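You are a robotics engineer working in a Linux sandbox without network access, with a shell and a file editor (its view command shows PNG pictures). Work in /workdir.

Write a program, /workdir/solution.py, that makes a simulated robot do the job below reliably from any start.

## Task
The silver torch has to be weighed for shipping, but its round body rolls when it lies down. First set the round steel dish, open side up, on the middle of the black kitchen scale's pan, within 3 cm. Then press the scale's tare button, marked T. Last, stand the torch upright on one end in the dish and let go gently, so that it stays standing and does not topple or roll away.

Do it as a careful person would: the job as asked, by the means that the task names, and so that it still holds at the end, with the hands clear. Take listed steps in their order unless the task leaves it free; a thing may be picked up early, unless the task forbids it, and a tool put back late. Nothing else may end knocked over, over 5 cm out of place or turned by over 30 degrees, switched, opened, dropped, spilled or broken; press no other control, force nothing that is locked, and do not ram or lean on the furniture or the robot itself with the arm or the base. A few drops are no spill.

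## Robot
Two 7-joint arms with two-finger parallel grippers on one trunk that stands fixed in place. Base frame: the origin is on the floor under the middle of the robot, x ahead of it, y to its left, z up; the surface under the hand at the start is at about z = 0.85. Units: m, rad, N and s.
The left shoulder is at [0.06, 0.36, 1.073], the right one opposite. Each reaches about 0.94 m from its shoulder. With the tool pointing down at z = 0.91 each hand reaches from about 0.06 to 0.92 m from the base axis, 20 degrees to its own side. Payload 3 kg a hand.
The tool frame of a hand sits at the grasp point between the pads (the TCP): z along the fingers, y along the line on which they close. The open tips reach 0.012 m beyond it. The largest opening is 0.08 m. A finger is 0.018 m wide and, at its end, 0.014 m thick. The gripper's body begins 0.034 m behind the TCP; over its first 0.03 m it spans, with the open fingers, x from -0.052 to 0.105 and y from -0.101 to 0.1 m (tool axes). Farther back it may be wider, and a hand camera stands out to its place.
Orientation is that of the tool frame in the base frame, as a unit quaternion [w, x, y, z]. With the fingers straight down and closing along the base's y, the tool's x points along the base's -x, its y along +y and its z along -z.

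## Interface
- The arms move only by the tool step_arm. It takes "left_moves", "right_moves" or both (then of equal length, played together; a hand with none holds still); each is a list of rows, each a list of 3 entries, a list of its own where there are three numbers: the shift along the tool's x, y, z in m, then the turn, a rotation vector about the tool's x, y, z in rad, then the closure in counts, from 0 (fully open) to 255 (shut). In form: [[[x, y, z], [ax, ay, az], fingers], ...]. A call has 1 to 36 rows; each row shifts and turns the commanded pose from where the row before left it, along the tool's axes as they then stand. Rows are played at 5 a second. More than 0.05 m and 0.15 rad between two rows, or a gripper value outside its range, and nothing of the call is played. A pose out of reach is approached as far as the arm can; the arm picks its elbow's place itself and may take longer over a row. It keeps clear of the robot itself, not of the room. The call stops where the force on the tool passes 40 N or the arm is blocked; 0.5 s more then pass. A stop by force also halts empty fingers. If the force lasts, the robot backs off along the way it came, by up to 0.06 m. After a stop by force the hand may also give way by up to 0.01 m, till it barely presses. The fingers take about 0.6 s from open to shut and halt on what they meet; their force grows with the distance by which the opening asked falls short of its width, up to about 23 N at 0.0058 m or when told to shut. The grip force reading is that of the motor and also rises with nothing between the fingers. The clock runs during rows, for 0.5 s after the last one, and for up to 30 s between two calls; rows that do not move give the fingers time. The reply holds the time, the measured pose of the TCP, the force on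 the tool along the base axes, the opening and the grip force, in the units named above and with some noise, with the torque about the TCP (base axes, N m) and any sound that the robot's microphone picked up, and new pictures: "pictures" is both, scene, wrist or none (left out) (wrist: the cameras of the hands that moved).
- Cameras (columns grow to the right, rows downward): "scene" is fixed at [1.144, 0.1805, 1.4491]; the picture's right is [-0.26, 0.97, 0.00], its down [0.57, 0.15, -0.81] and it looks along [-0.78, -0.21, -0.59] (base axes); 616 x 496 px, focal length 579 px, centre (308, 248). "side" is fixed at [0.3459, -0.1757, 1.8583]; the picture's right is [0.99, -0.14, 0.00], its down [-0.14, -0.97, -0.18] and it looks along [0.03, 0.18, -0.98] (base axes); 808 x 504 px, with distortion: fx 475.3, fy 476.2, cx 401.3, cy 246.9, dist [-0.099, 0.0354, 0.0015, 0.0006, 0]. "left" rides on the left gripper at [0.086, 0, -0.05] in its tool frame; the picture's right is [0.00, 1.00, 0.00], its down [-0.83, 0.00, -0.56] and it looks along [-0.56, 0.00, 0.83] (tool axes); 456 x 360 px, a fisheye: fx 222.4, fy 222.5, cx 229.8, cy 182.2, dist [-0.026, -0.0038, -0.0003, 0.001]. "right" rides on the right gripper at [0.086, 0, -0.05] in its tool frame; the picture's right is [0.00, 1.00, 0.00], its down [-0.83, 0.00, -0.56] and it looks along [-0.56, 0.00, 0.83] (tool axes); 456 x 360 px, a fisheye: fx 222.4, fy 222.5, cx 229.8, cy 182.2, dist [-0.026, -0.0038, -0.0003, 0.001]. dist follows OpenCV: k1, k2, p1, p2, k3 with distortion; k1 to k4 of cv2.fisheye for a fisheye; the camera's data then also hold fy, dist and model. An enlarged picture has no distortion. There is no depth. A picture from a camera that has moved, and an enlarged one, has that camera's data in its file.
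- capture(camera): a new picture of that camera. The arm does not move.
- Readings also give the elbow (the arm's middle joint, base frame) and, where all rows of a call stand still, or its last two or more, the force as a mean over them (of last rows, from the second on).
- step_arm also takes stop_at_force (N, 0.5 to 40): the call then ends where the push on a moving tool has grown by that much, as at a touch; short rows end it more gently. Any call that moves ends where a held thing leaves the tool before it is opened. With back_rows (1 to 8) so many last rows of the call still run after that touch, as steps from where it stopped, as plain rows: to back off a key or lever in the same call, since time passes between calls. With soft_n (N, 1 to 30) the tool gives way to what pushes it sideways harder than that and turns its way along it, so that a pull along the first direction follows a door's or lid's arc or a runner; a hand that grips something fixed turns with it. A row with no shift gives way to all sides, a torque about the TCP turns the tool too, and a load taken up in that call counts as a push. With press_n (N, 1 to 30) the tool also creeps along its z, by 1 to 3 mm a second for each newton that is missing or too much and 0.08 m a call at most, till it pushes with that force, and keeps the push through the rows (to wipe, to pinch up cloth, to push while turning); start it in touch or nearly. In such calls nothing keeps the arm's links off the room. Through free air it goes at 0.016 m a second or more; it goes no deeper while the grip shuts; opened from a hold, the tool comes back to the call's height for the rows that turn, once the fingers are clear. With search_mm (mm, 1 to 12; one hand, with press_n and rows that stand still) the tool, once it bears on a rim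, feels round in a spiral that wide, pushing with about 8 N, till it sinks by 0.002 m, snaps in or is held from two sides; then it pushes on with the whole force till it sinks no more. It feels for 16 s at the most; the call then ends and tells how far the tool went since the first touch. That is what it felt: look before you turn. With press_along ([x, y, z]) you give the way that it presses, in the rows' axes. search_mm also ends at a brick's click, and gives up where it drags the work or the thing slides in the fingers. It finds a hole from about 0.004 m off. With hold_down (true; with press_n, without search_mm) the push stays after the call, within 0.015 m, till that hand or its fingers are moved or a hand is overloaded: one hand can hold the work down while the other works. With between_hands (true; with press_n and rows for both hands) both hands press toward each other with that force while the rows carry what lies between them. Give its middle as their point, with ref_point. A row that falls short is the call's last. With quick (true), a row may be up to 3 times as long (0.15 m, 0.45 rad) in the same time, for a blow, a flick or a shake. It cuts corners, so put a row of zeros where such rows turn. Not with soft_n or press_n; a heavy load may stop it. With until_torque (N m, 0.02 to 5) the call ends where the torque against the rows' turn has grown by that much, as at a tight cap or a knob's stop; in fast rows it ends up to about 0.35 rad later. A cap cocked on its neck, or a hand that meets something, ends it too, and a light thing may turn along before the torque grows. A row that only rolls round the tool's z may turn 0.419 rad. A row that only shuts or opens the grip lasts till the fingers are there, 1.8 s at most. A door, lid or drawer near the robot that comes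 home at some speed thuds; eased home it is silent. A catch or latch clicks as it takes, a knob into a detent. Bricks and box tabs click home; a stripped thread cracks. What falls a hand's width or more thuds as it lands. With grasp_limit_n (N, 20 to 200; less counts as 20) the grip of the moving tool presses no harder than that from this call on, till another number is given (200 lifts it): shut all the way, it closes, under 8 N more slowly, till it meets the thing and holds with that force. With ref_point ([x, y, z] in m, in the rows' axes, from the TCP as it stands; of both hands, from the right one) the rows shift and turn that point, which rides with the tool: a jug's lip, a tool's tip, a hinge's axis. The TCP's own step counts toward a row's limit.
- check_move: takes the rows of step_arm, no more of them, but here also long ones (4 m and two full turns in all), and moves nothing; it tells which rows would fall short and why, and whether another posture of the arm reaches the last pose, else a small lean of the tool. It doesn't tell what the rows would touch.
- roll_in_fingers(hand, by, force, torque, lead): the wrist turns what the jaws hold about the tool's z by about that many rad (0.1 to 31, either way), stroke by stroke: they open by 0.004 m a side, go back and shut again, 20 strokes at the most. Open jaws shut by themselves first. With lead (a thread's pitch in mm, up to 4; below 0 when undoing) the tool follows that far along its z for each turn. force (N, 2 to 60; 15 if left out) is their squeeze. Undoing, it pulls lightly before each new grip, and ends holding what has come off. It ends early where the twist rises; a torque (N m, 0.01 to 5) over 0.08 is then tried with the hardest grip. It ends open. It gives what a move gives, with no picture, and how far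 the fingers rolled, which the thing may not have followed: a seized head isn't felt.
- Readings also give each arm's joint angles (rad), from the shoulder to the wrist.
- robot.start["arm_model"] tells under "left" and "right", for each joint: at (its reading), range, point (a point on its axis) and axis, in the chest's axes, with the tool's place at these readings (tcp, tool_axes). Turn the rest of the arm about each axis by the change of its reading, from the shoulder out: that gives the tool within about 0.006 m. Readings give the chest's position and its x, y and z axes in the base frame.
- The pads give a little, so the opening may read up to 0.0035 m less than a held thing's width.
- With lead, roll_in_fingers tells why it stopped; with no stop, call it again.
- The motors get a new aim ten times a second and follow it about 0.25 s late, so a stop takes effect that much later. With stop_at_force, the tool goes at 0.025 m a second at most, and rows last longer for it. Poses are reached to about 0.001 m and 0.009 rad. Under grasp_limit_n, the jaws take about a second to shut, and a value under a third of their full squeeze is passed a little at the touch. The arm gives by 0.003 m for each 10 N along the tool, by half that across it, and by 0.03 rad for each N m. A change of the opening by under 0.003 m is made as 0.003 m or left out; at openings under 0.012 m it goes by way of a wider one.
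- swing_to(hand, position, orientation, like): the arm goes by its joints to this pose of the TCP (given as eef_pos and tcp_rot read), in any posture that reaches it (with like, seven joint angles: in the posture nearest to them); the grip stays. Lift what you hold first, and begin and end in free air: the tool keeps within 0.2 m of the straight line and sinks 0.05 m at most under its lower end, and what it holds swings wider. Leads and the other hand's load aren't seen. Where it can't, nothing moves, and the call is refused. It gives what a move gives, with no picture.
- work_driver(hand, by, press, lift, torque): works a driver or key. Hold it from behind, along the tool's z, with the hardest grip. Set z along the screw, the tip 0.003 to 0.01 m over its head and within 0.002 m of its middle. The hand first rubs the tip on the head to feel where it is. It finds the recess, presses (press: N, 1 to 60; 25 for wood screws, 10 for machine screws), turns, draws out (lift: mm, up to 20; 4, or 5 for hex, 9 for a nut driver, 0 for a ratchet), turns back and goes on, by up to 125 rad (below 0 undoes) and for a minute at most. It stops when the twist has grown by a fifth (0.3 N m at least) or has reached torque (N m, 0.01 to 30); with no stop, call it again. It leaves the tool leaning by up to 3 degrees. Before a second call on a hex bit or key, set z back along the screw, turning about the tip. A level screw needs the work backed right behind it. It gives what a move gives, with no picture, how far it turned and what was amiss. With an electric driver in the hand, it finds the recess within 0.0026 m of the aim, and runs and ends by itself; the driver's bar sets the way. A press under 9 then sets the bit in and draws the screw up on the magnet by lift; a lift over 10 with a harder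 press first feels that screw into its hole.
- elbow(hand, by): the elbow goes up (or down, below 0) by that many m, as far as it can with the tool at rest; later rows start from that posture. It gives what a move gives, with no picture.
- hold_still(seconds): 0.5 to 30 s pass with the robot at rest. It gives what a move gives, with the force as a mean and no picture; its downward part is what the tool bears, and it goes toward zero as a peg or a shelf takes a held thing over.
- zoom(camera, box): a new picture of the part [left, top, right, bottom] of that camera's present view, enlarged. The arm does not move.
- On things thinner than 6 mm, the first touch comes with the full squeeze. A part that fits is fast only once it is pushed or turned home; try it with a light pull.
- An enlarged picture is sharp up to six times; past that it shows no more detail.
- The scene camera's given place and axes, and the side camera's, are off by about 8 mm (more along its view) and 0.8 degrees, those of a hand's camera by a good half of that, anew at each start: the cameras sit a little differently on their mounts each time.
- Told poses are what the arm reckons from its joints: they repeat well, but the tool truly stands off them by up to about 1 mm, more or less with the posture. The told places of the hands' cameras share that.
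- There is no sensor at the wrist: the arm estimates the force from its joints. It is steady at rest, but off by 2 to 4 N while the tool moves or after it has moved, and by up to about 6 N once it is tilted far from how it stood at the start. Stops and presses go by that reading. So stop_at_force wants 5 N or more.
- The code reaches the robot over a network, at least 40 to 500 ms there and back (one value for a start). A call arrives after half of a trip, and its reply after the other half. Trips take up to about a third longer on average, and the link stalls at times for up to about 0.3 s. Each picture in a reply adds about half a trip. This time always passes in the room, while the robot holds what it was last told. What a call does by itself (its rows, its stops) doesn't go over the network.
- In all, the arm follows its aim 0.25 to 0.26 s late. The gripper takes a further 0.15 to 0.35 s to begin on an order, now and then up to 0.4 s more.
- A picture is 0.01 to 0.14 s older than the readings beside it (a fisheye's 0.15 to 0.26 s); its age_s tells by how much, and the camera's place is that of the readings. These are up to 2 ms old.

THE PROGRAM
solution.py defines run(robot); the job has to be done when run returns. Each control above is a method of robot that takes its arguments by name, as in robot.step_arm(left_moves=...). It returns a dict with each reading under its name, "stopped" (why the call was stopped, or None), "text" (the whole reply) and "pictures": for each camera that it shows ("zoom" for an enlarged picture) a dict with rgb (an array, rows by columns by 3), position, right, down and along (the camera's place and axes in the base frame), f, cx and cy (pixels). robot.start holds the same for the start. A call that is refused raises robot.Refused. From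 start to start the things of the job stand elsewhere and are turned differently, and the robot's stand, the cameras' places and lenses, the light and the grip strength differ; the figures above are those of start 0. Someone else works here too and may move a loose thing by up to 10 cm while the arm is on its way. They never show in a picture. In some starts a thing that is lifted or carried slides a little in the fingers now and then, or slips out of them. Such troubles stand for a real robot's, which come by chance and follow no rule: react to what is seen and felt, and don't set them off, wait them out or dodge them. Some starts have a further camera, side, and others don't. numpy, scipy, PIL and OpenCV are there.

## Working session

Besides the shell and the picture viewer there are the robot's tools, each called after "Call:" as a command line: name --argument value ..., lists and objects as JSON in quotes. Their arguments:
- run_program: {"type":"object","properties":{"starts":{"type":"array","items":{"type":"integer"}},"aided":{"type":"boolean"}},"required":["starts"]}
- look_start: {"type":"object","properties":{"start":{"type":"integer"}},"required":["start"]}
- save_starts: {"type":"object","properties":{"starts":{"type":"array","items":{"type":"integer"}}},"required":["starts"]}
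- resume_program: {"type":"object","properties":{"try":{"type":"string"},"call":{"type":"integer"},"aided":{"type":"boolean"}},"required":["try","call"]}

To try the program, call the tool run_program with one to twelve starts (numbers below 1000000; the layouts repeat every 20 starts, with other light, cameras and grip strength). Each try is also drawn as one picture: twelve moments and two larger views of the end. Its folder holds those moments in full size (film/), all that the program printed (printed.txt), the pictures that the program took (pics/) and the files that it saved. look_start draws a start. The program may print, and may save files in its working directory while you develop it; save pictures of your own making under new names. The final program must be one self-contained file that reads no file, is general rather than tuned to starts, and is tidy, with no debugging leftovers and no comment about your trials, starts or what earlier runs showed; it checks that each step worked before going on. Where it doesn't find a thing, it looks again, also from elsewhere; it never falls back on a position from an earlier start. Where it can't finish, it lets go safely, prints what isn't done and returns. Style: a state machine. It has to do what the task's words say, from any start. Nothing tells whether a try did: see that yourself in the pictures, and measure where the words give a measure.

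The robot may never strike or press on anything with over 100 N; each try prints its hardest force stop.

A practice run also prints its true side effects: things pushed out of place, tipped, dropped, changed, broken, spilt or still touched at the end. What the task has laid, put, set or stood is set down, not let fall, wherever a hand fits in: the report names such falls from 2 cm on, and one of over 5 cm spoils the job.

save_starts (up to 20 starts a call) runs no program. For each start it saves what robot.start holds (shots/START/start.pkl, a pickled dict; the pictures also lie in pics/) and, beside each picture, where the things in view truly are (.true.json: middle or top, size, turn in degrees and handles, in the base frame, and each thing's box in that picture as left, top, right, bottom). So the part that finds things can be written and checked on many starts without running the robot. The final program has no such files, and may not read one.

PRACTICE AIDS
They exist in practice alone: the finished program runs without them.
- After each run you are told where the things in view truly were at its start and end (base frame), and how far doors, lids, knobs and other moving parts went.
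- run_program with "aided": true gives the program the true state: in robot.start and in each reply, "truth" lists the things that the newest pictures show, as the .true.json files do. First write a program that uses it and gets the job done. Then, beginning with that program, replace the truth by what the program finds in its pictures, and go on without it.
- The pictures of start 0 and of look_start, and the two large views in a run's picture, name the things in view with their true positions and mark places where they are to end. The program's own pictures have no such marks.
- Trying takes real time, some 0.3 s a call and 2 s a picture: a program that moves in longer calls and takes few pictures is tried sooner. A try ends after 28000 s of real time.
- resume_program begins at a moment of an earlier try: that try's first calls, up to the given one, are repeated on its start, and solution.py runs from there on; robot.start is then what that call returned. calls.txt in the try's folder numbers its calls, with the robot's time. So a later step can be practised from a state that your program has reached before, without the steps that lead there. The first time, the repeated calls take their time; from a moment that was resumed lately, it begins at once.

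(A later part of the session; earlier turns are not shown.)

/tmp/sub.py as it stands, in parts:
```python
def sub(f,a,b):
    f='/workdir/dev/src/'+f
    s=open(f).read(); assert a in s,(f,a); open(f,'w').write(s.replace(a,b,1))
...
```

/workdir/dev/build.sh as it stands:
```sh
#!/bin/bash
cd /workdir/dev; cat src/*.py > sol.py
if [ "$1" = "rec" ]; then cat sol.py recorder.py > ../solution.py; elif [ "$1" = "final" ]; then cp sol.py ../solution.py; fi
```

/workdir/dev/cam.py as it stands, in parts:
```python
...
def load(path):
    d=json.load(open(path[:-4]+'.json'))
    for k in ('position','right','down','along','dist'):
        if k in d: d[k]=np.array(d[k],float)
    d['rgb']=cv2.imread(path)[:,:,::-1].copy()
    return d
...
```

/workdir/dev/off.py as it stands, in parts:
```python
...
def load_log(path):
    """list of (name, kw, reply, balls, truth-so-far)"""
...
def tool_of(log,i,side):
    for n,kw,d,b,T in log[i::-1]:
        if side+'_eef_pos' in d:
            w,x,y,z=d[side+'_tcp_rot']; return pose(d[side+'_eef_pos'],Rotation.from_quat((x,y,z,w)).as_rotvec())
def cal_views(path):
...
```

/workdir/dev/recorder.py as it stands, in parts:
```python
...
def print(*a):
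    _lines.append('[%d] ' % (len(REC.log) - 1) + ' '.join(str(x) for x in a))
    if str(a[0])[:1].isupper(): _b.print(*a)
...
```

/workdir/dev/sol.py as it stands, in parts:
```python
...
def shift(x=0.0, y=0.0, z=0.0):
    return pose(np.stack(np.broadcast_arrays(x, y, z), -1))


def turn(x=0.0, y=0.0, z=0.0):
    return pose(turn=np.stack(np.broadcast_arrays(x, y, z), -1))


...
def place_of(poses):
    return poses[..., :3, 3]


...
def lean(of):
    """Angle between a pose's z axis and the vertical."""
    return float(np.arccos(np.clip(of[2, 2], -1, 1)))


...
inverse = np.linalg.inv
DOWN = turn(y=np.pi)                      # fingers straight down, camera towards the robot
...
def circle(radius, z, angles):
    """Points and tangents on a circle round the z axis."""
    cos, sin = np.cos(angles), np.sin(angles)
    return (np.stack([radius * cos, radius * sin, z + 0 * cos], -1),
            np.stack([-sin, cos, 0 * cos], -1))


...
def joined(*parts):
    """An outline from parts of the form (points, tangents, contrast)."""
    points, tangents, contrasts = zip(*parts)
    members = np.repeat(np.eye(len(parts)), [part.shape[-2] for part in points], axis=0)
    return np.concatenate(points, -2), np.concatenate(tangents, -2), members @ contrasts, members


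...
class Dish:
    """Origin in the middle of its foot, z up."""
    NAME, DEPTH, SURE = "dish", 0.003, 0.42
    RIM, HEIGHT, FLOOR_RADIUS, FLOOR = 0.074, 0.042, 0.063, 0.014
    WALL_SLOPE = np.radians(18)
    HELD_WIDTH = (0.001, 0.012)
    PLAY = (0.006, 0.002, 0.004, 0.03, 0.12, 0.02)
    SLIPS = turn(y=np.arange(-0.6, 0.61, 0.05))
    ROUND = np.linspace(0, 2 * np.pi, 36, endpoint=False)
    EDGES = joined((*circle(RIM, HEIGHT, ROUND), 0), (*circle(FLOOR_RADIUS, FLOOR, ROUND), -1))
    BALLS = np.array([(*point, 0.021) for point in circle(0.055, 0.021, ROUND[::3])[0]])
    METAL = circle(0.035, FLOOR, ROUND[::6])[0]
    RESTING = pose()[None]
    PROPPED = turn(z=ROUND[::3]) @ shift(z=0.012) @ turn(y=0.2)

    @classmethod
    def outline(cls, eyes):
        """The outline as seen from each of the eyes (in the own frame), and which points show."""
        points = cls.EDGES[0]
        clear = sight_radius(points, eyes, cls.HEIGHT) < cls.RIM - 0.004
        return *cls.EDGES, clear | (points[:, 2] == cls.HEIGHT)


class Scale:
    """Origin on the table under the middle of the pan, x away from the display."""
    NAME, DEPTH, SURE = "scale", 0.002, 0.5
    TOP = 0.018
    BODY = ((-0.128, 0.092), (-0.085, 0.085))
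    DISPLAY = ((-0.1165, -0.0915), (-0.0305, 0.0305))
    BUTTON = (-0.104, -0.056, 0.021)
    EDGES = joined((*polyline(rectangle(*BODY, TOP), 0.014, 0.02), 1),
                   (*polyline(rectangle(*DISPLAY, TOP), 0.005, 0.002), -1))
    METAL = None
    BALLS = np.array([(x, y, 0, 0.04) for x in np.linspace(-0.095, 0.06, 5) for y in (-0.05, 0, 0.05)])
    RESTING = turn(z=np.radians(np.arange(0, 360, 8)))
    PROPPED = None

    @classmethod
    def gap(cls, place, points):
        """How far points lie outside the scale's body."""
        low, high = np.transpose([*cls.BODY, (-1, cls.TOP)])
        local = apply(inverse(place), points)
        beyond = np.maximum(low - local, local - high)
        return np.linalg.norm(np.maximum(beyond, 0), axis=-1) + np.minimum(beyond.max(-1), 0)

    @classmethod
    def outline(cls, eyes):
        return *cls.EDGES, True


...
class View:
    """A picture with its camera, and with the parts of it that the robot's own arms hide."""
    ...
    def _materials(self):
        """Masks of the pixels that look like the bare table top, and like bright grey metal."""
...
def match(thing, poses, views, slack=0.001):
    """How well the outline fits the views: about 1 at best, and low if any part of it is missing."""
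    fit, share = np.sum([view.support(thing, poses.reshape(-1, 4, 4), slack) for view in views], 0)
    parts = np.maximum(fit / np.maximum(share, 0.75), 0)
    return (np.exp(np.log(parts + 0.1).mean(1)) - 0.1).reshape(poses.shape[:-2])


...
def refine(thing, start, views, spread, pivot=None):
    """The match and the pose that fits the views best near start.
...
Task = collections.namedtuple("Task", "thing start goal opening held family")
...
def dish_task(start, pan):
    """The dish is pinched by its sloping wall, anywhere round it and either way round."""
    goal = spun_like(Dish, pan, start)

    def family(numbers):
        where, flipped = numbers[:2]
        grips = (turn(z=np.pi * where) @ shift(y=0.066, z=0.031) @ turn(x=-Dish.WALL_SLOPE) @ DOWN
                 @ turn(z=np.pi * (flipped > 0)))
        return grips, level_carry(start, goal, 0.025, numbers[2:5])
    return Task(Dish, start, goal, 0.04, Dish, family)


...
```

```bash
cd /workdir/dev; cat src/f_sight.py src/g_job.py; cat recorder.py
```

```text
# ---------------------------------------------------------------------------- finding the things

class Sight:
    """Takes the pictures, and keeps the map and the places of the things."""
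    FLAT = (0.005, 0.005, 0, 0, 0, 0.06)              # spreads for refine()
    FREE = (0.005, 0.005, 0.006, 0.08, 0.08, 0.06)
    CERTAIN = 0.1                                     # so far over SURE, a match ends the search

    def __init__(self, robot, hands):
        self.robot, self.hands = robot, hands
        self.room, self.places = Room(), {}
        for hand in hands:
            self.room.carve(self._wide_view(hand, robot.start["pictures"][hand.side]))

    def _arms(self):
        return np.vstack([hand.balls() for hand in self.hands])

    def _capture(self, camera):
        return self.robot.capture(camera=camera)["pictures"][camera]

    def _view(self, hand, picture):
        return View(picture, self._arms(), hand.pose @ hand.mount[1] @ inverse(hand.pose))

    def _wide_view(self, hand, picture):
        if hand.width > 0.079:
            hand.mount = best_of([hand.mount, mount_correction(picture, hand.pose)])
        return self._view(hand, picture)

    def look(self, hand):
        return self._wide_view(hand, self._capture(hand.side))

    def overview(self):
        """The views of both hands, by hand. They and the scene camera's also improve the map."""
        views = {hand: self.look(hand) for hand in self.hands}
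        for view in views.values():
            self.room.carve(view)
        self.room.carve(View(self._capture("scene"), self._arms()), doubt=0.02)
        return views

    def enlarge(self, views, point, radius):
        """An enlarged picture round a point, from the hand that sees it best. views: by hand."""
        ring = point + circle(radius, 0, Dish.ROUND)[0][None]

        def merit(hand):
            view = views[hand]
            return view.sees(ring, view.project(ring)).mean() / np.linalg.norm(point - view.eye)

        hand = max(views, key=merit)
        view = views[hand]
        half = np.clip(radius * view.camera["f"] / np.linalg.norm(point - view.eye), 25, 150)
        centre = np.clip(view.project(point), half, np.array(view.rgb.shape[1::-1]) - half)
        box = [int(value) for value in (*(centre - half), *(centre + half))]
        return self._view(hand, self.robot.zoom(camera=hand.side, box=box)["pictures"]["zoom"])

    def _spots(self, thing, views, near=None, radius=None):
        """Points on the table, scale or dish at which the thing might rest."""
        grid = table_grid()
        if near is None:
            pixels = [view.project(grid) for view in views]
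            bare = np.any([view.sees(grid, at) & (sample(view.bare, at) > 0.5)
                           for view, at in zip(views, pixels)], 0)
            top = self.room.relief()[0]
            taken = ndimage.binary_dilation(~bare & top, iterations=7)
            spots = grid[ndimage.binary_erosion(taken, iterations=5, border_value=1) & top]
        else:
            spots = grid[np.linalg.norm(grid[..., :2] - place_of(near)[:2], axis=-1) < radius]
        if thing is not Scale:
            spots[Scale.gap(self.places[Scale], spots) < 0, 2] += Scale.TOP
        if thing is Torch:
            dish = place_of(self.places[Dish])
            inside = np.linalg.norm(spots[:, :2] - dish[:2], axis=1) < Dish.FLOOR_RADIUS
            spots[inside, 2] = dish[2] + Dish.FLOOR
        return pose(spots)

    def _search(self, thing, views, spots, attitudes, spread, count=4, apart=(0.5, 0.025)):
        return search(thing, np.concatenate(spots[:, None] @ attitudes), views, spread, count, apart)

    def _best_fit(self, thing, views, near, radius):
        """The best match and pose of the thing round a pose: at rest, or else propped up."""
        spots = self._spots(thing, views, near, radius)
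        score, place = self._search(thing, views, spots, thing.RESTING, self.FLAT)[0]
        print("fit", thing.NAME, round(score, 2), np.round(place_of(place), 3), round(lean(place), 2))
        if score < thing.SURE + self.CERTAIN and thing.PROPPED is not None:
            fits = [refine(thing, start, views, self.FREE) for start in (place, near)]
            fits += self._search(thing, views, spots, thing.PROPPED, self.FREE, 2)
            fits = [fit for fit in fits if is_propped(thing, fit[1])]
            for f in fits: print("loose", thing.NAME, round(f[0], 2), np.round(place_of(f[1]), 3), round(lean(f[1]), 2))
            better = [fit for fit in fits if fit[0] > max(score, thing.SURE) + 0.07]
            score, place = best_of([(score, place), *better])
        return score, spun_like(thing, place, near)

    def _accept(self, thing, fits):
        score, place = best_of(fits)
        if score < thing.SURE:
            raise Trouble(f"the {thing.NAME} was not found")
        self.places[thing] = place

    def _candidates(self, thing, views):
        """Where the thing was last, and then the likeliest places on the whole table."""
        if thing in self.places:
            yield self.places[thing]
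        spots = self._spots(thing, views)
        for _, place in self._search(thing, views, spots, thing.RESTING, self.FLAT, 6, (3, 0.06)):
            yield place

    def find(self, thing, views):
        """Search the table, and judge each candidate in an enlarged picture. views: by hand."""
        fits = []
        for place in self._candidates(thing, list(views.values())):
            enlarged = self.enlarge(views, place_of(place), 0.14)
            fits.append(self._best_fit(thing, [enlarged], place, 0.06))
            if fits[-1][0] > thing.SURE + self.CERTAIN:
                break
        first_sight = thing not in self.places
        self._accept(thing, fits)
        if first_sight:
            self.room.exempt(placed(self.places[thing], thing.BALLS))

    def track(self, thing, hand, radius):
        """See from close by where exactly the thing is now."""
        before = self.places[thing]

        def fits_in(view):
            fits = (self._best_fit(thing, [view], before, radius),
                    refine(thing, before, [view], self.FLAT))
            print("track", [round(f[0], 2) for f in fits], [place_of(f[1]).round(3) for f in fits])
            return [(score + self.CERTAIN * near_to(place, before, 0.012, 0.1), place)
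                    for score, place in fits]

        view = self.look(hand)
        fits = fits_in(view)
        if best_of(fits)[0] < thing.SURE + self.CERTAIN:
            fits += fits_in(self.enlarge({hand: view}, place_of(before), 0.09))
        self._accept(thing, fits)

    def grip_on(self, shape, hand, grip):
        """The hand's grip on what it holds, which may have slid or swung in the fingers."""
        views, tools = [self.look(hand)], hand.pose @ shape.SLIPS
        tool = tools[match(shape, tools @ inverse(grip), views, 0.0015).argmax()]
        score, seen = refine(shape, tool @ inverse(grip), views, shape.PLAY, tool)
        unmoved = match(shape, hand.pose @ inverse(grip), views)
        print("held", round(score, 2), round(float(unmoved), 2), place_of(inverse(hand.pose) @ seen).round(4), rotvec(inverse(hand.pose) @ seen @ grip).round(2))
        if max(score, unmoved) < shape.SURE - self.CERTAIN:
            raise Trouble(f"it cannot be seen how the {shape.NAME} lies in the fingers")
        return inverse(seen) @ hand.pose if score > max(shape.SURE, unmoved + 0.1) else grip


# ---------------------------------------------------------------------------- the job

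class Job:
    """The state machine. Each state is a method that returns the next state."""
    LOOKOUTS = ((0.40, 0.25, 1.17), (0.52, 0.17, 1.19), (0.36, 0.38, 1.16), (0.64, 0.30, 1.2))
    MOST_ROUNDS, HIGHEST_COST = 36, 1000

    def __init__(self, robot):
        self.robot = robot
        self.hands = [Hand(robot, side) for side in ("left", "right")]
        self.sight = Sight(robot, self.hands)
        self.places = self.sight.places
        self.hand = self.hands[0]         # the hand at work
        self.task = self.plan = None
        self.lookouts = collections.deque(self.LOOKOUTS)
        self.blocked = False              # whether the last reach for a thing met something
        self.settled = set()              # the things that a hand has set down at their goals
        self.presses = self.clicks = 0    # of the tare button, since the dish was set down
        self.tared = False
        self.setbacks = 0                 # in the present step
        self.rounds = self.landings = 0

    def run(self):
        state = self.survey
        while state:
            print("--", state.__name__)
            try:
                state = state()
            except (Trouble, self.robot.Refused) as trouble:
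                print(f"Setback in {state.__name__}: {trouble}")
                self.rounds += 1
                self.setbacks += not isinstance(trouble, Slip)
                if state in (self.survey, self.close_in):
                    self.lookouts.rotate(-1)
                state = self.recover if self.rounds < self.MOST_ROUNDS else self.give_up

    # ------------------------------------------------------------------------ what is done

    def pan(self):
        return self.places[Scale] @ shift(z=Scale.TOP)

    def dish_done(self):
        return (Dish in self.settled and lean(self.places[Dish]) < 0.15
                and distance(self.places[Dish], self.pan()) < (0.027 if self.tared else 0.018))

    def torch_done(self):
        return (Torch in self.settled and lean(self.places[Torch]) < Torch.UPRIGHT
                and distance(self.places[Torch], self.places[Dish]) < Dish.FLOOR_RADIUS - Torch.HEAD)

    def holding(self):
        if self.task is None or self.task.goal is None or self.hand.closure < 255:
            return False
        least, most = self.task.thing.HELD_WIDTH
        return least < self.hand.width < most

    def check_grip(self):
        """See that the thing is still held, and how; returns its pose."""
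        thing = self.task.thing
        if not self.holding():
            raise Slip(f"the {thing.NAME} has slipped out of the fingers")
        if self.task.held:
            grip = self.sight.grip_on(self.task.held, self.hand, self.plan.grip)
            self.plan = self.plan._replace(grip=grip)
        self.places[thing] = self.hand.pose @ inverse(self.plan.grip)
        return self.places[thing]

    def torch_task(self, spot=None):
        """The next move of the torch: to stand it on a spot, or else to get it into the open."""
        torch, obstacles = self.places[Torch], Obstacles(self.sight.room, self.places, Torch)
        aside = obstacles.open_spot(torch)
        if lean(torch) < Torch.UPRIGHT:
            return standing_task(torch, aside if spot is None else spot)
        gaps = obstacles.gaps(placed(torch @ UPENDING_GRIP, ArmModel.hand_balls(WIDE)))
        print("gap", gaps.min().round(4), place_of(aside).round(2))
        if spot is None or self.blocked or gaps.min() < -0.005:
            return freeing_task(torch, aside)
        return upending_task(torch, spot)

    # ------------------------------------------------------------------------ states

    def survey(self):
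        """Look over the table with both hands; after a failure, from somewhere else."""
        for hand in sorted(self.hands, key=lambda each: each is not self.hand):
            hand.go_to(hand.station(*self.lookouts[0]))
        views = self.sight.overview()
        for thing in (Scale, Dish, Torch):
            self.sight.find(thing, views)
        display = apply(self.places[Scale], np.array([[*np.mean(Scale.DISPLAY, 1), Scale.TOP]]))[0]
        glyphs = count_glyphs(self.sight.enlarge(views, display, 0.05), self.places[Scale])
        print("glyphs", glyphs)
        if self.presses and not self.tared:
            self.tared = glyphs == len("0g") or self.clicks > 1
        return self.choose

    def choose(self):
        """Pick the first step that is not done yet."""
        dish, torch = self.places[Dish], self.places[Torch]
        if self.dish_done() and self.tared and self.torch_done():
            return self.finish
        self.rounds += 1
        if self.rounds >= self.MOST_ROUNDS:
            return self.give_up
        if self.dish_done() and self.tared:
            self.task = self.torch_task(pose(place_of(dish)) @ shift(z=Dish.FLOOR))
        elif distance(torch, dish) < Dish.RIM:
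            self.task = self.torch_task()
        elif self.dish_done():
            self.task = button_task(self.places[Scale])
        else:
            self.task = dish_task(dish, self.pan())
        return self.approach

    def approach(self):
        """Plan the step for both hands, and bring the better one high over the thing."""
        thing, plans = self.task.thing, []
        for hand, other in (self.hands, self.hands[::-1]):
            obstacles = Obstacles(self.sight.room, self.places, thing, other.parked_balls())
            plans.append((best_plan(hand, self.task, obstacles, self.setbacks), other))
        self.plan, other = min(plans, key=lambda entry: entry[0].cost)
        print("plan", [round(p.cost, 1) for p, _ in plans], self.plan.joints.round(1), place_of(self.plan.grip).round(3),
              [(*place_of(w).round(2).tolist(), round(np.degrees(heading(w[:3, 0] + w[:3, 2])))) for w in self.plan.way[-3:]])
        if self.plan.cost > self.HIGHEST_COST:
            raise Trouble(f"neither hand has a clear way to the {thing.NAME}")
        self.hand = hand = self.plan.hand
        other.go_to(other.station(*Hand.PARKING))
        hand.withdraw()
        route = tool_route(self.task, self.plan.grip, self.plan.way)
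        hand.swing(route[0], self.plan.joints)
        if not hand.can_reach(*route[1:]):
            raise Trouble(f"the planned way with the {thing.NAME} is out of reach")
        return self.close_in

    def close_in(self):
        """Come down in two stages, and see at each that the thing is where the plan has it."""
        thing, hand = self.task.thing, self.hand
        for stage, opening, radius, tolerance in ((HOVER, 0.08, 0.12, 0.02),
                                                  (CLOSE, self.task.opening, 0.04, 0.01)):
            before = self.places[thing]
            hand.grip(opening)
            hand.move(before @ self.plan.grip @ stage)
            self.sight.track(thing, hand, radius)
            if not near_to(before, self.places[thing], tolerance, 0.2):
                print(f"The {thing.NAME} is not where it was seen before.")
                return self.choose
        return self.press if thing is Scale else self.take

    def take(self):
        thing, hand = self.task.thing, self.hand
        self.blocked = True
        hand.ease_to(self.places[thing] @ self.plan.grip)
        self.blocked, self.landings = False, 0
        self.settled.discard(thing)
        if thing is Dish:
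            self.tared, self.presses, self.clicks = False, 0, 0
        hand.grip(0)
        if not self.holding():
            raise Trouble(f"the fingers missed the {thing.NAME}")
        return self.carry

    def carry(self):
        """Lift the thing and bring it, the right way up, near its goal."""
        self.hand.move(*[step @ self.plan.grip for step in self.plan.way[:-1]], stride=0.03)
        self.check_grip()
        return self.align

    def align(self):
        """Hold the thing upright over its goal, making up for any sliding in the fingers."""
        for _ in range(3):
            above = self.plan.way[-1]
            self.hand.move(above @ self.plan.grip, stride=0.02)
            error = inverse(above) @ self.check_grip()
            if np.linalg.norm(place_of(error)) < 0.005 and lean(error) < 0.04:
                break
        return self.set_down

    def set_down(self):
        """Lower the thing till it is felt, and seen, to stand on what is to bear it."""
        goal = self.task.goal
        self.hand.touch_down(self.plan.way[-1][2, 3] - goal[2, 3] + 0.014, 0.0015)
        place = self.check_grip()
        print("touch", round(place[2, 3] - goal[2, 3], 4), round(lean(place) - lean(goal), 3))
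        if abs(place[2, 3] - goal[2, 3]) < 0.008 and abs(lean(place) - lean(goal)) < 0.08:
            return self.release
        self.landings += 1
        if self.landings > 2:
            raise Trouble(f"the {self.task.thing.NAME} does not come to stand")
        self.hand.move(shift(z=0.03) @ self.hand.pose, stride=0.01)
        return self.align

    def release(self):
        self.hand.grip(self.task.opening)
        self.settled.add(self.task.thing)
        self.setbacks = 0
        return self.survey

    def press(self):
        """Press the tare button with shut fingers; the next survey reads the display."""
        hand = self.hand
        hand.ease_to(shift(z=0.01) @ self.places[Scale] @ self.plan.grip)
        reply = hand.touch_down(0.02, 0.001, force=7)
        print("press", round(hand.pose[2, 3], 4), "click" in reply["text"])
        self.presses, self.setbacks = self.presses + 1, 0
        self.clicks += "click" in reply["text"]
        return self.survey

    def recover(self):
        """Put back what is still held, free the fingers and look again."""
        self.let_go()
        return self.survey

    def let_go(self):
        hand = self.hand
        if self.holding() and hand.trail:
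            hand.put_back()
        if self.task and self.task.goal is not None and hand.closure == 255:
            hand.grip(self.task.opening)

    def finish(self):
        print("Done: the dish is on the pan, the scale is tared and the torch stands in the dish.")

    def give_up(self):
        try:
            self.let_go()
            self.hand.withdraw()
        except (Trouble, self.robot.Refused) as trouble:
            print(f"The hand could not be brought clear: {trouble}")
        steps = (("dish on the pan", self.dish_done()), ("tare", self.tared),
                 ("torch standing in the dish", self.torch_done()))
        missing = [name for name, done in steps if not done]
        print("Not done:", ", ".join(missing) or "the last check that all still stands")


def run(robot):
    Job(robot).run()


# ---- development only: records every call, and keeps the printed detail in a file
import pickle as _pickle, builtins as _b
_lines = []
def print(*a):
    _lines.append('[%d] ' % (len(REC.log) - 1) + ' '.join(str(x) for x in a))
    if str(a[0])[:1].isupper(): _b.print(*a)
class _Rec:
    def __init__(s, robot):
        s._r = robot; s.start = robot.start; s.Refused = robot.Refused; s.log = [('start', {}, robot.start)]
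    def __getattr__(s, name):
        f = getattr(s._r, name)
        def g(**kw):
            try: d = f(**kw)
            except s.Refused as e:
                s.log.append((name, kw, {'refused': str(e)})); raise
            s.log.append((name, kw, d)); return d
        return g
_run = run
def run(robot):
    global REC
    REC = _Rec(robot)
    try: _run(REC)
    finally:
        open('detail.txt', 'w').write('\n'.join(_lines) + '\n')
        for n, kw, d in REC.log:
            for p in (d.get('pictures') or {}).values():
                if 'rgb' in p: p['png'] = cv2.imencode('.png', np.ascontiguousarray(p.pop('rgb')))[1]
        _pickle.dump(REC.log, open('log.pkl', 'wb'))
```

```bash
cat /tmp/hd.py /tmp/sub.py /tmp/rd.py /tmp/p.py /tmp/inj1.py /tmp/inj2.py; ls /workdir /workdir/*/ | head -120
```

```text
import sys; sys.path.insert(0,'/workdir/dev')
from off import *
import glob,os
if not os.path.exists('/tmp/HD.pkl'):
    out=[]
    for r in sorted(glob.glob('/workdir/runs/01[01456]*')):
        log=load_log(r)
        for i,k,v,T in cal_views(r):
            if k not in('left','right') or i==0: continue
            w=[d[k+'_width'] for n,kw,d,b,_ in log[:i+1] if k+'_width' in d][-1]
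            if not 0.001<w<0.012: continue
            cam=dict(v.camera); cam['png']=cv2.imencode('.png',cam.pop('rgb'))[1]
            out.append((r[-11:-8]+r[-2:],i,cam,v.eye,v.axes,v.free_range.astype(np.float16),tool_of(log,i,k),T['steel parts dish']))
    pickle.dump(out,open('/tmp/HD.pkl','wb'))
class A(Dish): METAL=None
class B(Dish):
    METAL=None; EDGES=joined((*circle(Dish.RIM, Dish.HEIGHT, Dish.ROUND), 0), (*circle(Dish.FLOOR_RADIUS, Dish.FLOOR, Dish.ROUND), 0))
R=[]
for n,i,cam,eye,axes,free,H,t in pickle.load(open('/tmp/HD.pkl','rb')):
    cam=dict(cam); cam['rgb']=cv2.imdecode(cam.pop('png'),1)
    v=View(cam,np.zeros((0,4))); v.eye,v.axes,v.free_range=eye,axes,free.astype(np.float32); v.bare,v.metal=v._materials()[:2]
    gs=[shift(y=0.066,z=0.031)@turn(x=-Dish.WALL_SLOPE)@DOWN@turn(z=np.pi*f) for f in(0,1)]
    grip=min(gs,key=lambda g:np.linalg.norm(place_of(H@inverse(g))-t['centre'])); row=[]
    for shape in(Dish,A,B):
        tools=H@shape.SLIPS; tool=tools[match(shape,tools@inverse(grip),[v],0.0015).argmax()]
        s,seen=refine(shape,tool@inverse(grip),[v],shape.PLAY,tool)
        row+=[s,1000*np.linalg.norm(place_of(seen@shift(z=0.021))-t['centre']),abs(np.degrees(lean(seen))-t['tilt'])]
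    R.append(row)
    if min(row[::3])<0.45 or max(row[1::3])>8: print(n,i,np.round(row,2),t['tilt'])
R=np.array(R); print(len(R)); print(np.percentile(R,[0,5,50,95,100],axis=0))
def sub(f,a,b):
    f='/workdir/dev/src/'+f
    s=open(f).read(); assert a in s,(f,a); open(f,'w').write(s.replace(a,b,1))
def cut(f,a,z,b):
    "replace from a up to (not including) z"
    f='/workdir/dev/src/'+f
    s=open(f).read(); i=s.index(a); j=s.index(z,i) if z else len(s); open(f,'w').write(s[:i]+b+s[j:])
A='a_base.py'; B='b_vision.py'; C='c_arm.py'; D='d_hand.py'; P='e_plan.py'; F='f_sight.py'; G='g_job.py'
import sys; sys.path.insert(0,'/workdir/dev')
from off import *
import glob
r=glob.glob('/workdir/runs/'+sys.argv[1])[0]; log=load_log(r)
for i in [int(x) for x in sys.argv[2].split(',')]:
    n,kw,d,b,T=log[i]
    side=kw.get('hand') or ('left' if 'left_moves' in kw else 'right')
    k={a:(len(v) if a.endswith('moves') else np.round(v,2).tolist() if isinstance(v,list) else v) for a,v in kw.items()}
    print(i,n,k,d.get('refused'),(d.get('stopped') or '')[:40],*[(x,d.get(side+'_'+x)) for x in('eef_pos','ft_force','width','joint angles')])
import sys; sys.path.insert(0,'/workdir/dev')
from off import *
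r=glob=None
import glob
r=glob.glob('/workdir/runs/'+sys.argv[1])[0]; want=[int(x) for x in sys.argv[2].split(',')]
log=load_log(r); ims=[]
for i,k,v,T in cal_views(r):
    if i in want:
        side=log[i][1].get('camera',k); H=tool_of(log,i,side)
        t=T.get('torch'); 
        if t: print(i,k,side,'torch',np.round(t['centre'],3),t['yaw'],t['tilt'],'in hand',apply(inverse(H),np.array([t['centre']]))[0], 'tool',place_of(H), 'zaxis',H[:3,2])
        im=cv2.resize(v.rgb[:,:,::-1],(456,360) if k!='zoom' else (360,360)).copy(); 
        if k=='zoom': im=np.pad(im,((0,0),(48,48),(0,0)))
        cv2.putText(im,str(i),(2,14),0,0.5,(0,255,255)); ims.append(im)
cv2.imwrite('/tmp/x.png',mont(ims,int(sys.argv[3]) if len(sys.argv)>3 else 3))

# ---- development only: the dish is set down off the middle first, with the torch stood in it
_pan = Job.pan
_fake = {'on': True}
def pan(self):
    if self.torch_done(): _fake['on'] = False
    return _pan(self) @ shift(x=0.012 * _fake['on'], y=0.03 * _fake['on'])
Job.pan = pan

# ---- development only: the torch is first laid against the scale's front wall
_tt = Job.torch_task
_fake = {'n': 0}
def torch_task(self, spot=None):
    if Torch in self.settled: _fake['n'] = 1
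    if _fake['n']: return _tt(self, spot)
    start = self.places[Torch]; task = freeing_task(start, pose())
    sign = np.sign((inverse(self.places[Scale]) @ start)[1, 2])
    goal = self.places[Scale] @ shift(x=-0.128 - 0.0225) @ turn(z=np.pi / 2 * sign) @ Torch.LYING
    def family(numbers):
        grips = task.family(numbers)[0]
        return grips, level_carry(start, goal, 0.02, numbers[4:7] * [[1], [1], [0]])
    return task._replace(goal=goal, family=family)
Job.torch_task = torch_task
/workdir:
dev
pics
runs
shots
solution.py
start0

/workdir/dev/:
__pycache__
build.sh
cam.py
collect.py
kin.py
m1.png
m2.png
m3.png
mont.py
mounts.pkl
off.py
recorder.py
sol.py
src
stats.py
summ.py
xlib.py

/workdir/pics/:

/workdir/runs/:
002_start0
003_start0
003_start4
003_start9
004_start11
004_start13
004_start4
005_start14
005_start7
006_start11
007_start21
007_start22
007_start25
007_start28
007_start32
007_start37
008_start41
008_start45
009_start40
009_start42
009_start43
009_start46
010_start44
010_start47
010_start48
010_start49
010_start50
010_start51
011_start52
011_start53
011_start54
011_start55
011_start56
011_start57
011_start58
011_start59
011_start61
011_start65
012_start53
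012_start56
013_start56
014_start53
014_start57
014_start59
014_start66
015_start44
015_start53
015_start61
016_start60
016_start62
016_start63
016_start64
016_start67
016_start68
016_start69
016_start70

/workdir/shots/:
0
1
10
11
12
13
14
15
16
17
18
19
2
3
4
5
6
7
8
9

/workdir/start0/:
pics
```

```bash
cd /workdir; cat runs/016_start62/detail.txt | head -60; python /tmp/p.py 016_start62 17,19,21,23,25,27 3; python /tmp/rd.py 016_start62 18,19,20,22,24,26,28,29,30
```

```text
[0] -- survey
[6] fit scale 0.76 [0.733 0.127 0.85 ] 0.0
[7] fit dish 0.9 [0.443 0.215 0.85 ] 0.0
[8] fit torch 0.63 [ 0.458 -0.02   0.869] 1.61
[9] glyphs 2
[9] -- choose
[9] -- approach
[9] plan [np.float64(46.0), np.float64(46.2)] [ 0.2 -0.5  0.5  2.3 -0.1  1.3  0.2] [-0.033 -0.057  0.031] [(0.56, 0.09, 0.94, -13), (0.73, 0.13, 0.94, -33), (0.73, 0.13, 0.89, -33)]
[12] -- close_in
[14] fit dish 0.74 [0.444 0.217 0.85 ] 0.0
[14] track [0.74, 0.74] [array([0.444, 0.217, 0.85 ]), array([0.444, 0.217, 0.85 ])]
[17] fit dish 0.7 [0.443 0.217 0.85 ] 0.0
[17] track [0.7, 0.7] [array([0.443, 0.217, 0.85 ]), array([0.443, 0.217, 0.85 ])]
[17] -- take
[19] -- carry
[21] held 0.52 0.06 [0.0009 0.0459 0.0657] [ 0.08  0.05 -0.02]
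[21] -- align
[23] held 0.59 0.31 [-0.0031  0.0511  0.0747] [-0.01 -0.03  0.03]
[25] held 0.59 0.53 [-0.0038  0.0507  0.0739] [-0.01  0.02 -0.03]
[25] -- set_down
[27] held 0.69 0.49 [-0.0033  0.0523  0.0728] [-0.02  0.02 -0.04]
[27] touch 0.0014 0.028
[27] -- release
[28] -- survey
[37] fit scale 0.7 [0.733 0.128 0.85 ] 0.0
[38] fit dish 0.71 [0.737 0.119 0.868] 0.0
[39] fit torch 0.58 [ 0.458 -0.02   0.869] 1.61
[40] glyphs 4
[40] -- choose
[40] -- approach
[40] plan [np.float64(4.7), np.float64(5.0)] [ 0.4  0.3  0.1  1.5 -0.   1.4 -2. ] [-0.104 -0.056  0.033] []
[43] -- close_in
[45] fit scale 0.75 [0.729 0.131 0.85 ] 0.0
[45] track [0.75, 0.74] [array([0.729, 0.131, 0.85 ]), array([0.729, 0.131, 0.85 ])]
[48] fit scale 0.57 [0.729 0.134 0.85 ] 0.0
[48] track [0.57, 0.57] [array([0.729, 0.134, 0.85 ]), array([0.729, 0.134, 0.85 ])]
[48] -- press
[50] press 0.8823 True
[50] -- survey
[59] fit scale 0.7 [0.733 0.127 0.85 ] 0.0
[60] fit dish 0.73 [0.738 0.117 0.868] 0.0
[61] fit torch 0.55 [ 0.457 -0.022  0.869] 1.61
[62] glyphs 2
[62] -- choose
[62] gap 0.0063 [ 0.49 -0.02  0.85]
[62] -- approach
[62] plan [np.float64(25.5), np.float64(24.6)] [ 0.4  0.   0.3  1.8  0.1  1.5 -2.5] [-0.001  0.     0.015] [(0.5, 0.16, 0.92, -30), (0.5, 0.16, 1.01, -30), (0.74, 0.12, 1.01, -30)]
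[65] -- close_in
[67] fit torch 0.52 [ 0.466 -0.022  0.869] 1.61
[67] track [0.52, 0.52] [array([ 0.466, -0.022,  0.869]), array([ 0.466, -0.022,  0.869])]
[70] fit torch 0.12 [ 0.451 -0.016  0.869] 1.61
[70] loose torch 0.06 [ 0.481 -0.024  0.891] 1.42
[70] loose torch 0.34 [ 0.497 -0.046  0.879] 2.03
[70] track [0.12, 0.03] [array([ 0.451, -0.016,  0.869]), array([ 0.45 , -0.037,  0.869])]
[71] fit torch 0.11 [ 0.447 -0.007  0.869] 1.61
[71] loose torch 0.03 [ 0.469 -0.004  0.889] 1.39
[71] loose torch 0.09 [ 0.474 -0.065  0.899] 1.97
[71] loose torch 0.05 [ 0.463 -0.003  0.88 ] 1.42
[71] track [0.11, 0.03] [array([ 0.447, -0.007,  0.869]), array([ 0.458, -0.016,  0.869])]
[71] Setback in close_in: the torch was not found
17 left left torch [ 0.461 -0.023  0.872] 176.0 0 in hand [-0.111 -0.144  0.008] tool [0.413 0.144 0.924] zaxis [ 0.124  0.285 -0.951]
21 left left torch [ 0.461 -0.023  0.872] 176.0 0 in hand [-0.008 -0.263  0.022] tool [0.675 0.094 0.972] zaxis [ 0.264  0.139 -0.954]
23 left left torch [ 0.461 -0.023  0.872] 176.0 0 in hand [-0.019 -0.247 -0.034] tool [0.67  0.098 0.937] zaxis [ 0.372  0.127 -0.92 ]
25 left left torch [ 0.461 -0.023  0.872] 176.0 0 in hand [-0.011 -0.245 -0.025] tool [0.664 0.096 0.943] zaxis [ 0.348  0.163 -0.923]
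27 left left torch [ 0.461 -0.023  0.872] 176.0 0 in hand [-0.011 -0.233 -0.049] tool [0.663 0.095 0.916] zaxis [ 0.349  0.164 -0.923]
18 step_arm {'left_moves': 10, 'stop_at_force': 8} None  ('eef_pos', [0.4156, 0.1565, 0.8807]) ('ft_force', [-1.0, 1.1, 0.1]) ('width', 0.04) ('joint angles', [0.063, 0.0, 0.522, 2.634, -0.541, 0.634, 0.627])
19 step_arm {'left_moves': 1} None  ('eef_pos', [0.4157, 0.1571, 0.8816]) ('ft_force', [-0.4, 1.9, 1.8]) ('width', 0.0031) ('joint angles', [0.063, -0.005, 0.522, 2.637, -0.543, 0.632, 0.634])
20 step_arm {'left_moves': 16} None  ('eef_pos', [0.6753, 0.0943, 0.9719]) ('ft_force', [-0.7, -1.1, -3.9]) ('width', 0.0021) ('joint angles', [0.007, 0.44, 0.492, 1.831, -0.621, 0.826, -0.257])
22 step_arm {'left_moves': 2} None  ('eef_pos', [0.6703, 0.0984, 0.9366]) ('ft_force', [-0.9, -0.9, -4.3]) ('width', 0.0021) ('joint angles', [0.045, 0.442, 0.417, 1.939, -0.799, 0.634, -0.106])
24 step_arm {'left_moves': 1} None  ('eef_pos', [0.6645, 0.0962, 0.9425]) ('ft_force', [0.3, -1.5, -3.4]) ('width', 0.0021) ('joint angles', [0.063, 0.429, 0.421, 1.929, -0.775, 0.7, -0.084])
26 step_arm {'left_moves': 27, 'stop_at_force': 5} None stopped in row 21 (left hand): the force ('eef_pos', [0.6628, 0.0949, 0.9164]) ('ft_force', [-0.1, -1.8, -3.1]) ('width', 0.0021) ('joint angles', [0.084, 0.471, 0.393, 1.932, -0.824, 0.663, -0.037])
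28 step_arm {'left_moves': 1} None  ('eef_pos', [0.6629, 0.0949, 0.9165]) ('ft_force', [-0.5, -1.7, -1.0]) ('width', 0.0403) ('joint angles', [0.084, 0.471, 0.393, 1.932, -0.824, 0.663, -0.037])
29 step_arm {'left_moves': 4} None  ('eef_pos', [0.6253, 0.0769, 1.0173]) ('ft_force', [0.4, 0.2, -1.2]) ('width', 0.0403) ('joint angles', [0.058, 0.239, 0.489, 1.995, -0.625, 0.796, -0.152])
30 step_arm {'left_moves': 5} None  ('eef_pos', [0.6254, 0.077, 1.2106]) ('ft_force', [-0.8, 0.2, -0.7]) ('width', 0.0403) ('joint angles', [0.054, 0.091, 0.522, 1.688, -0.405, 1.182, -0.401])
```

View /tmp/x.png

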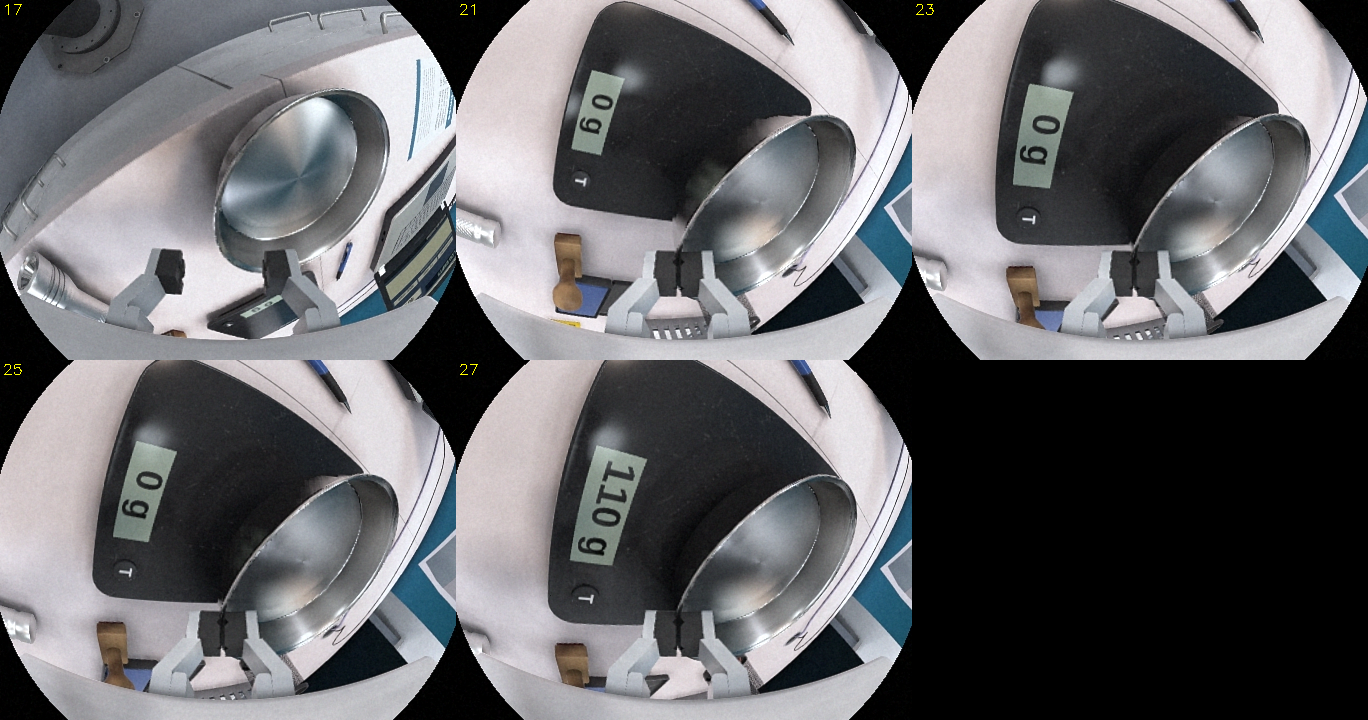

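```bash
cd /workdir; rm -f /tmp/HD.pkl; cat > /tmp/hd2.py <<'E'
import sys; sys.path.insert(0,'/workdir/dev')
from off import *
import glob,os,time
if not os.path.exists('/tmp/HD.pkl'):
    out=[]
    for r in sorted(glob.glob('/workdir/runs/01[01456]*')):
        log=load_log(r)
        for i,k,v,T in cal_views(r):
            if k not in('left','right') or i==0: continue
            w=[d[k+'_width'] for n,kw,d,b,_ in log[:i+1] if k+'_width' in d][-1]
            if not 0.001<w<0.012 or 'steel parts dish' not in T: continue
            cam=dict(v.camera); cam['png']=cv2.imencode('.png',cam.pop('rgb'))[1]
            out.append((r[-11:-8]+r[-2:],i,cam,v.eye,v.axes,v.free_range.astype(np.float16),tool_of(log,i,k),T['steel parts dish']))
    pickle.dump(out,open('/tmp/HD.pkl','wb'))
SL=np.concatenate(turn(y=np.arange(-0.6,0.61,0.05)[:,None])@shift(z=np.arange(-0.002,0.025,0.002)))
class A(Dish): METAL=None; SLIPS=SL
class B(A):
    EDGES=joined((*circle(Dish.RIM, Dish.HEIGHT, Dish.ROUND), 0), (*circle(Dish.FLOOR_RADIUS, Dish.FLOOR, Dish.ROUND), 0))
class C(B):
    SLIPS=np.concatenate(turn(x=np.arange(-0.1,0.11,0.05))[:,None]@SL)
class D(A):
    SLIPS=C.SLIPS
R=[]
for n,i,cam,eye,axes,free,H,t in pickle.load(open('/tmp/HD.pkl','rb')):
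    cam=dict(cam); cam['rgb']=cv2.imdecode(cam.pop('png'),1)
    v=View(cam,np.zeros((0,4))); v.eye,v.axes,v.free_range=eye,axes,free.astype(np.float32); v.bare,v.metal=v._materials()[:2]
    gs=[shift(y=0.066,z=0.031)@turn(x=-Dish.WALL_SLOPE)@DOWN@turn(z=np.pi*f) for f in(0,1)]
    grip=min(gs,key=lambda g:np.linalg.norm(place_of(H@inverse(g))-t['centre'])); row=[]
    for shape in(A,B,C,D):
        tools=H@shape.SLIPS; tool=tools[match(shape,tools@inverse(grip),[v],0.0015).argmax()]
        s,seen=refine(shape,tool@inverse(grip),[v],shape.PLAY,tool)
        row+=[s,1000*np.linalg.norm(place_of(seen@shift(z=0.021))-t['centre']),abs(np.degrees(lean(seen))-t['tilt'])]
    R.append(row)
    if min(row[::3])<0.45 or max(row[1::3])>6: print(n,i,np.round(row,2),t['tilt'])
R=np.array(R); print(len(R)); print(np.percentile(R,[0,5,50,95,100],axis=0))
E
time python /tmp/hd2.py
```

```text
01044 36 [0.59 2.46 0.7  0.62 5.7  0.83 0.62 6.04 0.83 0.58 2.34 0.62] 1
01049 22 [0.42 1.14 0.18 0.62 4.01 0.8  0.62 4.01 0.8  0.42 1.14 0.18] 1
01668 24 [0.4  1.57 0.14 0.59 3.46 0.47 0.58 7.78 0.19 0.44 3.48 0.17] 1
95
[[0.401 0.703 0.004 0.568 0.361 0.008 0.502 0.715 0.008 0.421 0.703 0.001]
 [0.477 1.167 0.064 0.583 1.345 0.051 0.576 1.53  0.079 0.477 1.167 0.04 ]
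 [0.651 3.048 0.408 0.782 3.299 0.418 0.789 3.299 0.418 0.647 3.15  0.419]
 [0.8   5.028 1.111 0.92  4.839 1.09  0.92  5.003 1.044 0.8   5.028 1.196]
 [0.817 5.691 1.699 0.956 5.7   1.432 0.956 7.78  1.432 0.817 5.613 1.937]]
real	1m32.515s
user	1m38.210s
sys	0m2.036s
```

```bash
cd /workdir; python - <<'E'
import pickle,collections
print(collections.Counter(x[0] for x in pickle.load(open('/tmp/HD.pkl','rb'))))
E
grep -n -i "held\|setback" runs/016_start70/detail.txt; python /tmp/rd.py 016_start70 44,45,47,49;  python /tmp/p.py 016_start70 46,48 2
```

```text
Counter({'01457': 4, '01662': 4, '01044': 3, '01047': 3, '01048': 3, '01049': 3, '01050': 3, '01051': 3, '01152': 3, '01153': 3, '01154': 3, '01155': 3, '01156': 3, '01157': 3, '01158': 3, '01159': 3, '01161': 3, '01165': 3, '01453': 3, '01459': 3, '01466': 3, '01544': 3, '01553': 3, '01561': 3, '01660': 3, '01663': 3, '01664': 3, '01667': 3, '01668': 3, '01669': 3, '01670': 3})
16:[21] Setback in carry: the load has slipped out of the fingers
33:[46] held 0.24 0.33 [0.0076 0.0537 0.0524] [ 0.03 -0.06 -0.04]
35:[48] held 0.24 0.33 [-0.0003  0.0487  0.0429] [ 0.04  0.1  -0.03]
37:[50] held 0.65 0.61 [-0.0021  0.0548  0.0521] [ 0.    0.   -0.05]
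71:[97] held 0.72 0.49 [-0.0194 -0.0007  0.003 ] [ 0.    0.   -0.02]
73:[99] held 0.9 0.68 [-0.0145 -0.0003  0.0039] [-0.    0.06 -0.02]
74:[101] held 0.86 0.71 [-0.0166 -0.0013  0.0031] [-0.   -0.05  0.03]
75:[103] held 0.88 0.89 [-0.0152 -0.0002  0.0036] [-0.    0.03 -0.02]
77:[105] held 0.86 0.85 [-0.0167 -0.004   0.0033] [-0.    0.02  0.03]
44 step_arm {'right_moves': 1} None  ('eef_pos', [0.4743, 0.102, 0.8814]) ('ft_force', [3.3, 1.9, 2.6]) ('width', 0.0025) ('joint angles', [0.492, 0.447, 0.321, 2.063, 0.304, 0.524, 0.218])
45 step_arm {'right_moves': 15} None  ('eef_pos', [0.6645, 0.0671, 0.9772]) ('ft_force', [1.1, 2.7, -3.5]) ('width', 0.0025) ('joint angles', [0.45, 0.586, 0.154, 1.543, 0.201, 0.826, 0.585])
47 step_arm {'right_moves': 3} None  ('eef_pos', [0.6656, 0.0643, 0.9239]) ('ft_force', [1.6, 0.2, -3.0]) ('width', 0.0025) ('joint angles', [0.447, 0.653, 0.157, 1.581, 0.215, 0.714, 0.56])
49 step_arm {'right_moves': 27, 'stop_at_force': 5} None stopped in row 20 (right hand): the forc ('eef_pos', [0.6656, 0.0651, 0.9]) ('ft_force', [0.9, 1.3, -0.5]) ('width', 0.0025) ('joint angles', [0.443, 0.691, 0.164, 1.585, 0.222, 0.672, 0.545])
46 right right torch [ 0.403 -0.147  0.872] 168.0 0 in hand [ 0.23  -0.268  0.025] tool [0.664 0.067 0.977] zaxis [ 0.042  0.3   -0.953]
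48 right right torch [ 0.403 -0.147  0.872] 168.0 0 in hand [ 0.229 -0.251 -0.029] tool [0.666 0.064 0.924] zaxis [ 0.05   0.307 -0.95 ]
```

View /tmp/x.png

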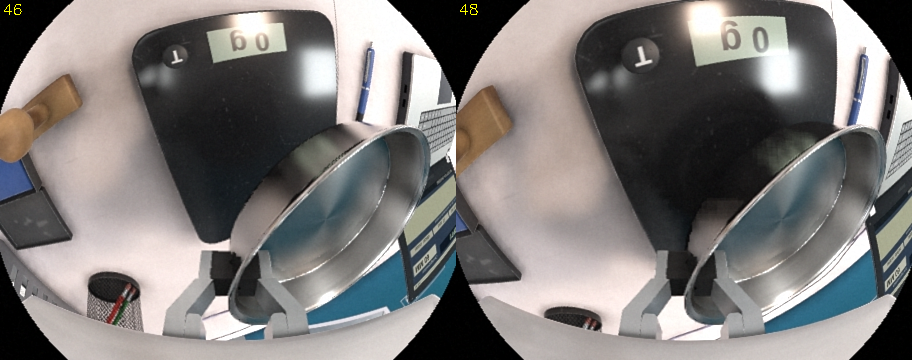

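```bash
cd /workdir; cp -r dev/src /tmp/src_bak_016; cat > /tmp/e40.py <<'E'
from sub import *
sub(A,'''    PLAY = (0.006, 0.002, 0.004, 0.03, 0.12, 0.02)
    SLIPS = turn(y=np.arange(-0.6, 0.61, 0.05))
''','')
sub(A,'''class Scale:
''','''class HeldDish(Dish):
    """The dish in the fingers, where it may mirror anything: only its edges count."""
    METAL, SURE = None, 0.5
    EDGES = joined((*circle(Dish.RIM, Dish.HEIGHT, Dish.ROUND), 0),
                   (*circle(Dish.FLOOR_RADIUS, Dish.FLOOR, Dish.ROUND), 0))
    PLAY = (0.006, 0.002, 0.004, 0.03, 0.12, 0.02)
    SLIPS = np.concatenate(turn(y=np.arange(-0.6, 0.61, 0.05)[:, None])
                           @ shift(z=np.arange(-0.008, 0.025, 0.002)))


class Scale:
''')
sub(P,'return Task(Dish, start, goal, 0.04, Dish, family)','return Task(Dish, start, goal, 0.04, HeldDish, family)')
E
cd /tmp && python /tmp/e40.py && cd /workdir/dev && ./build.sh rec && python -c "import sys; sys.path.insert(0,'/workdir'); import solution"
```

```text
(no output)
```

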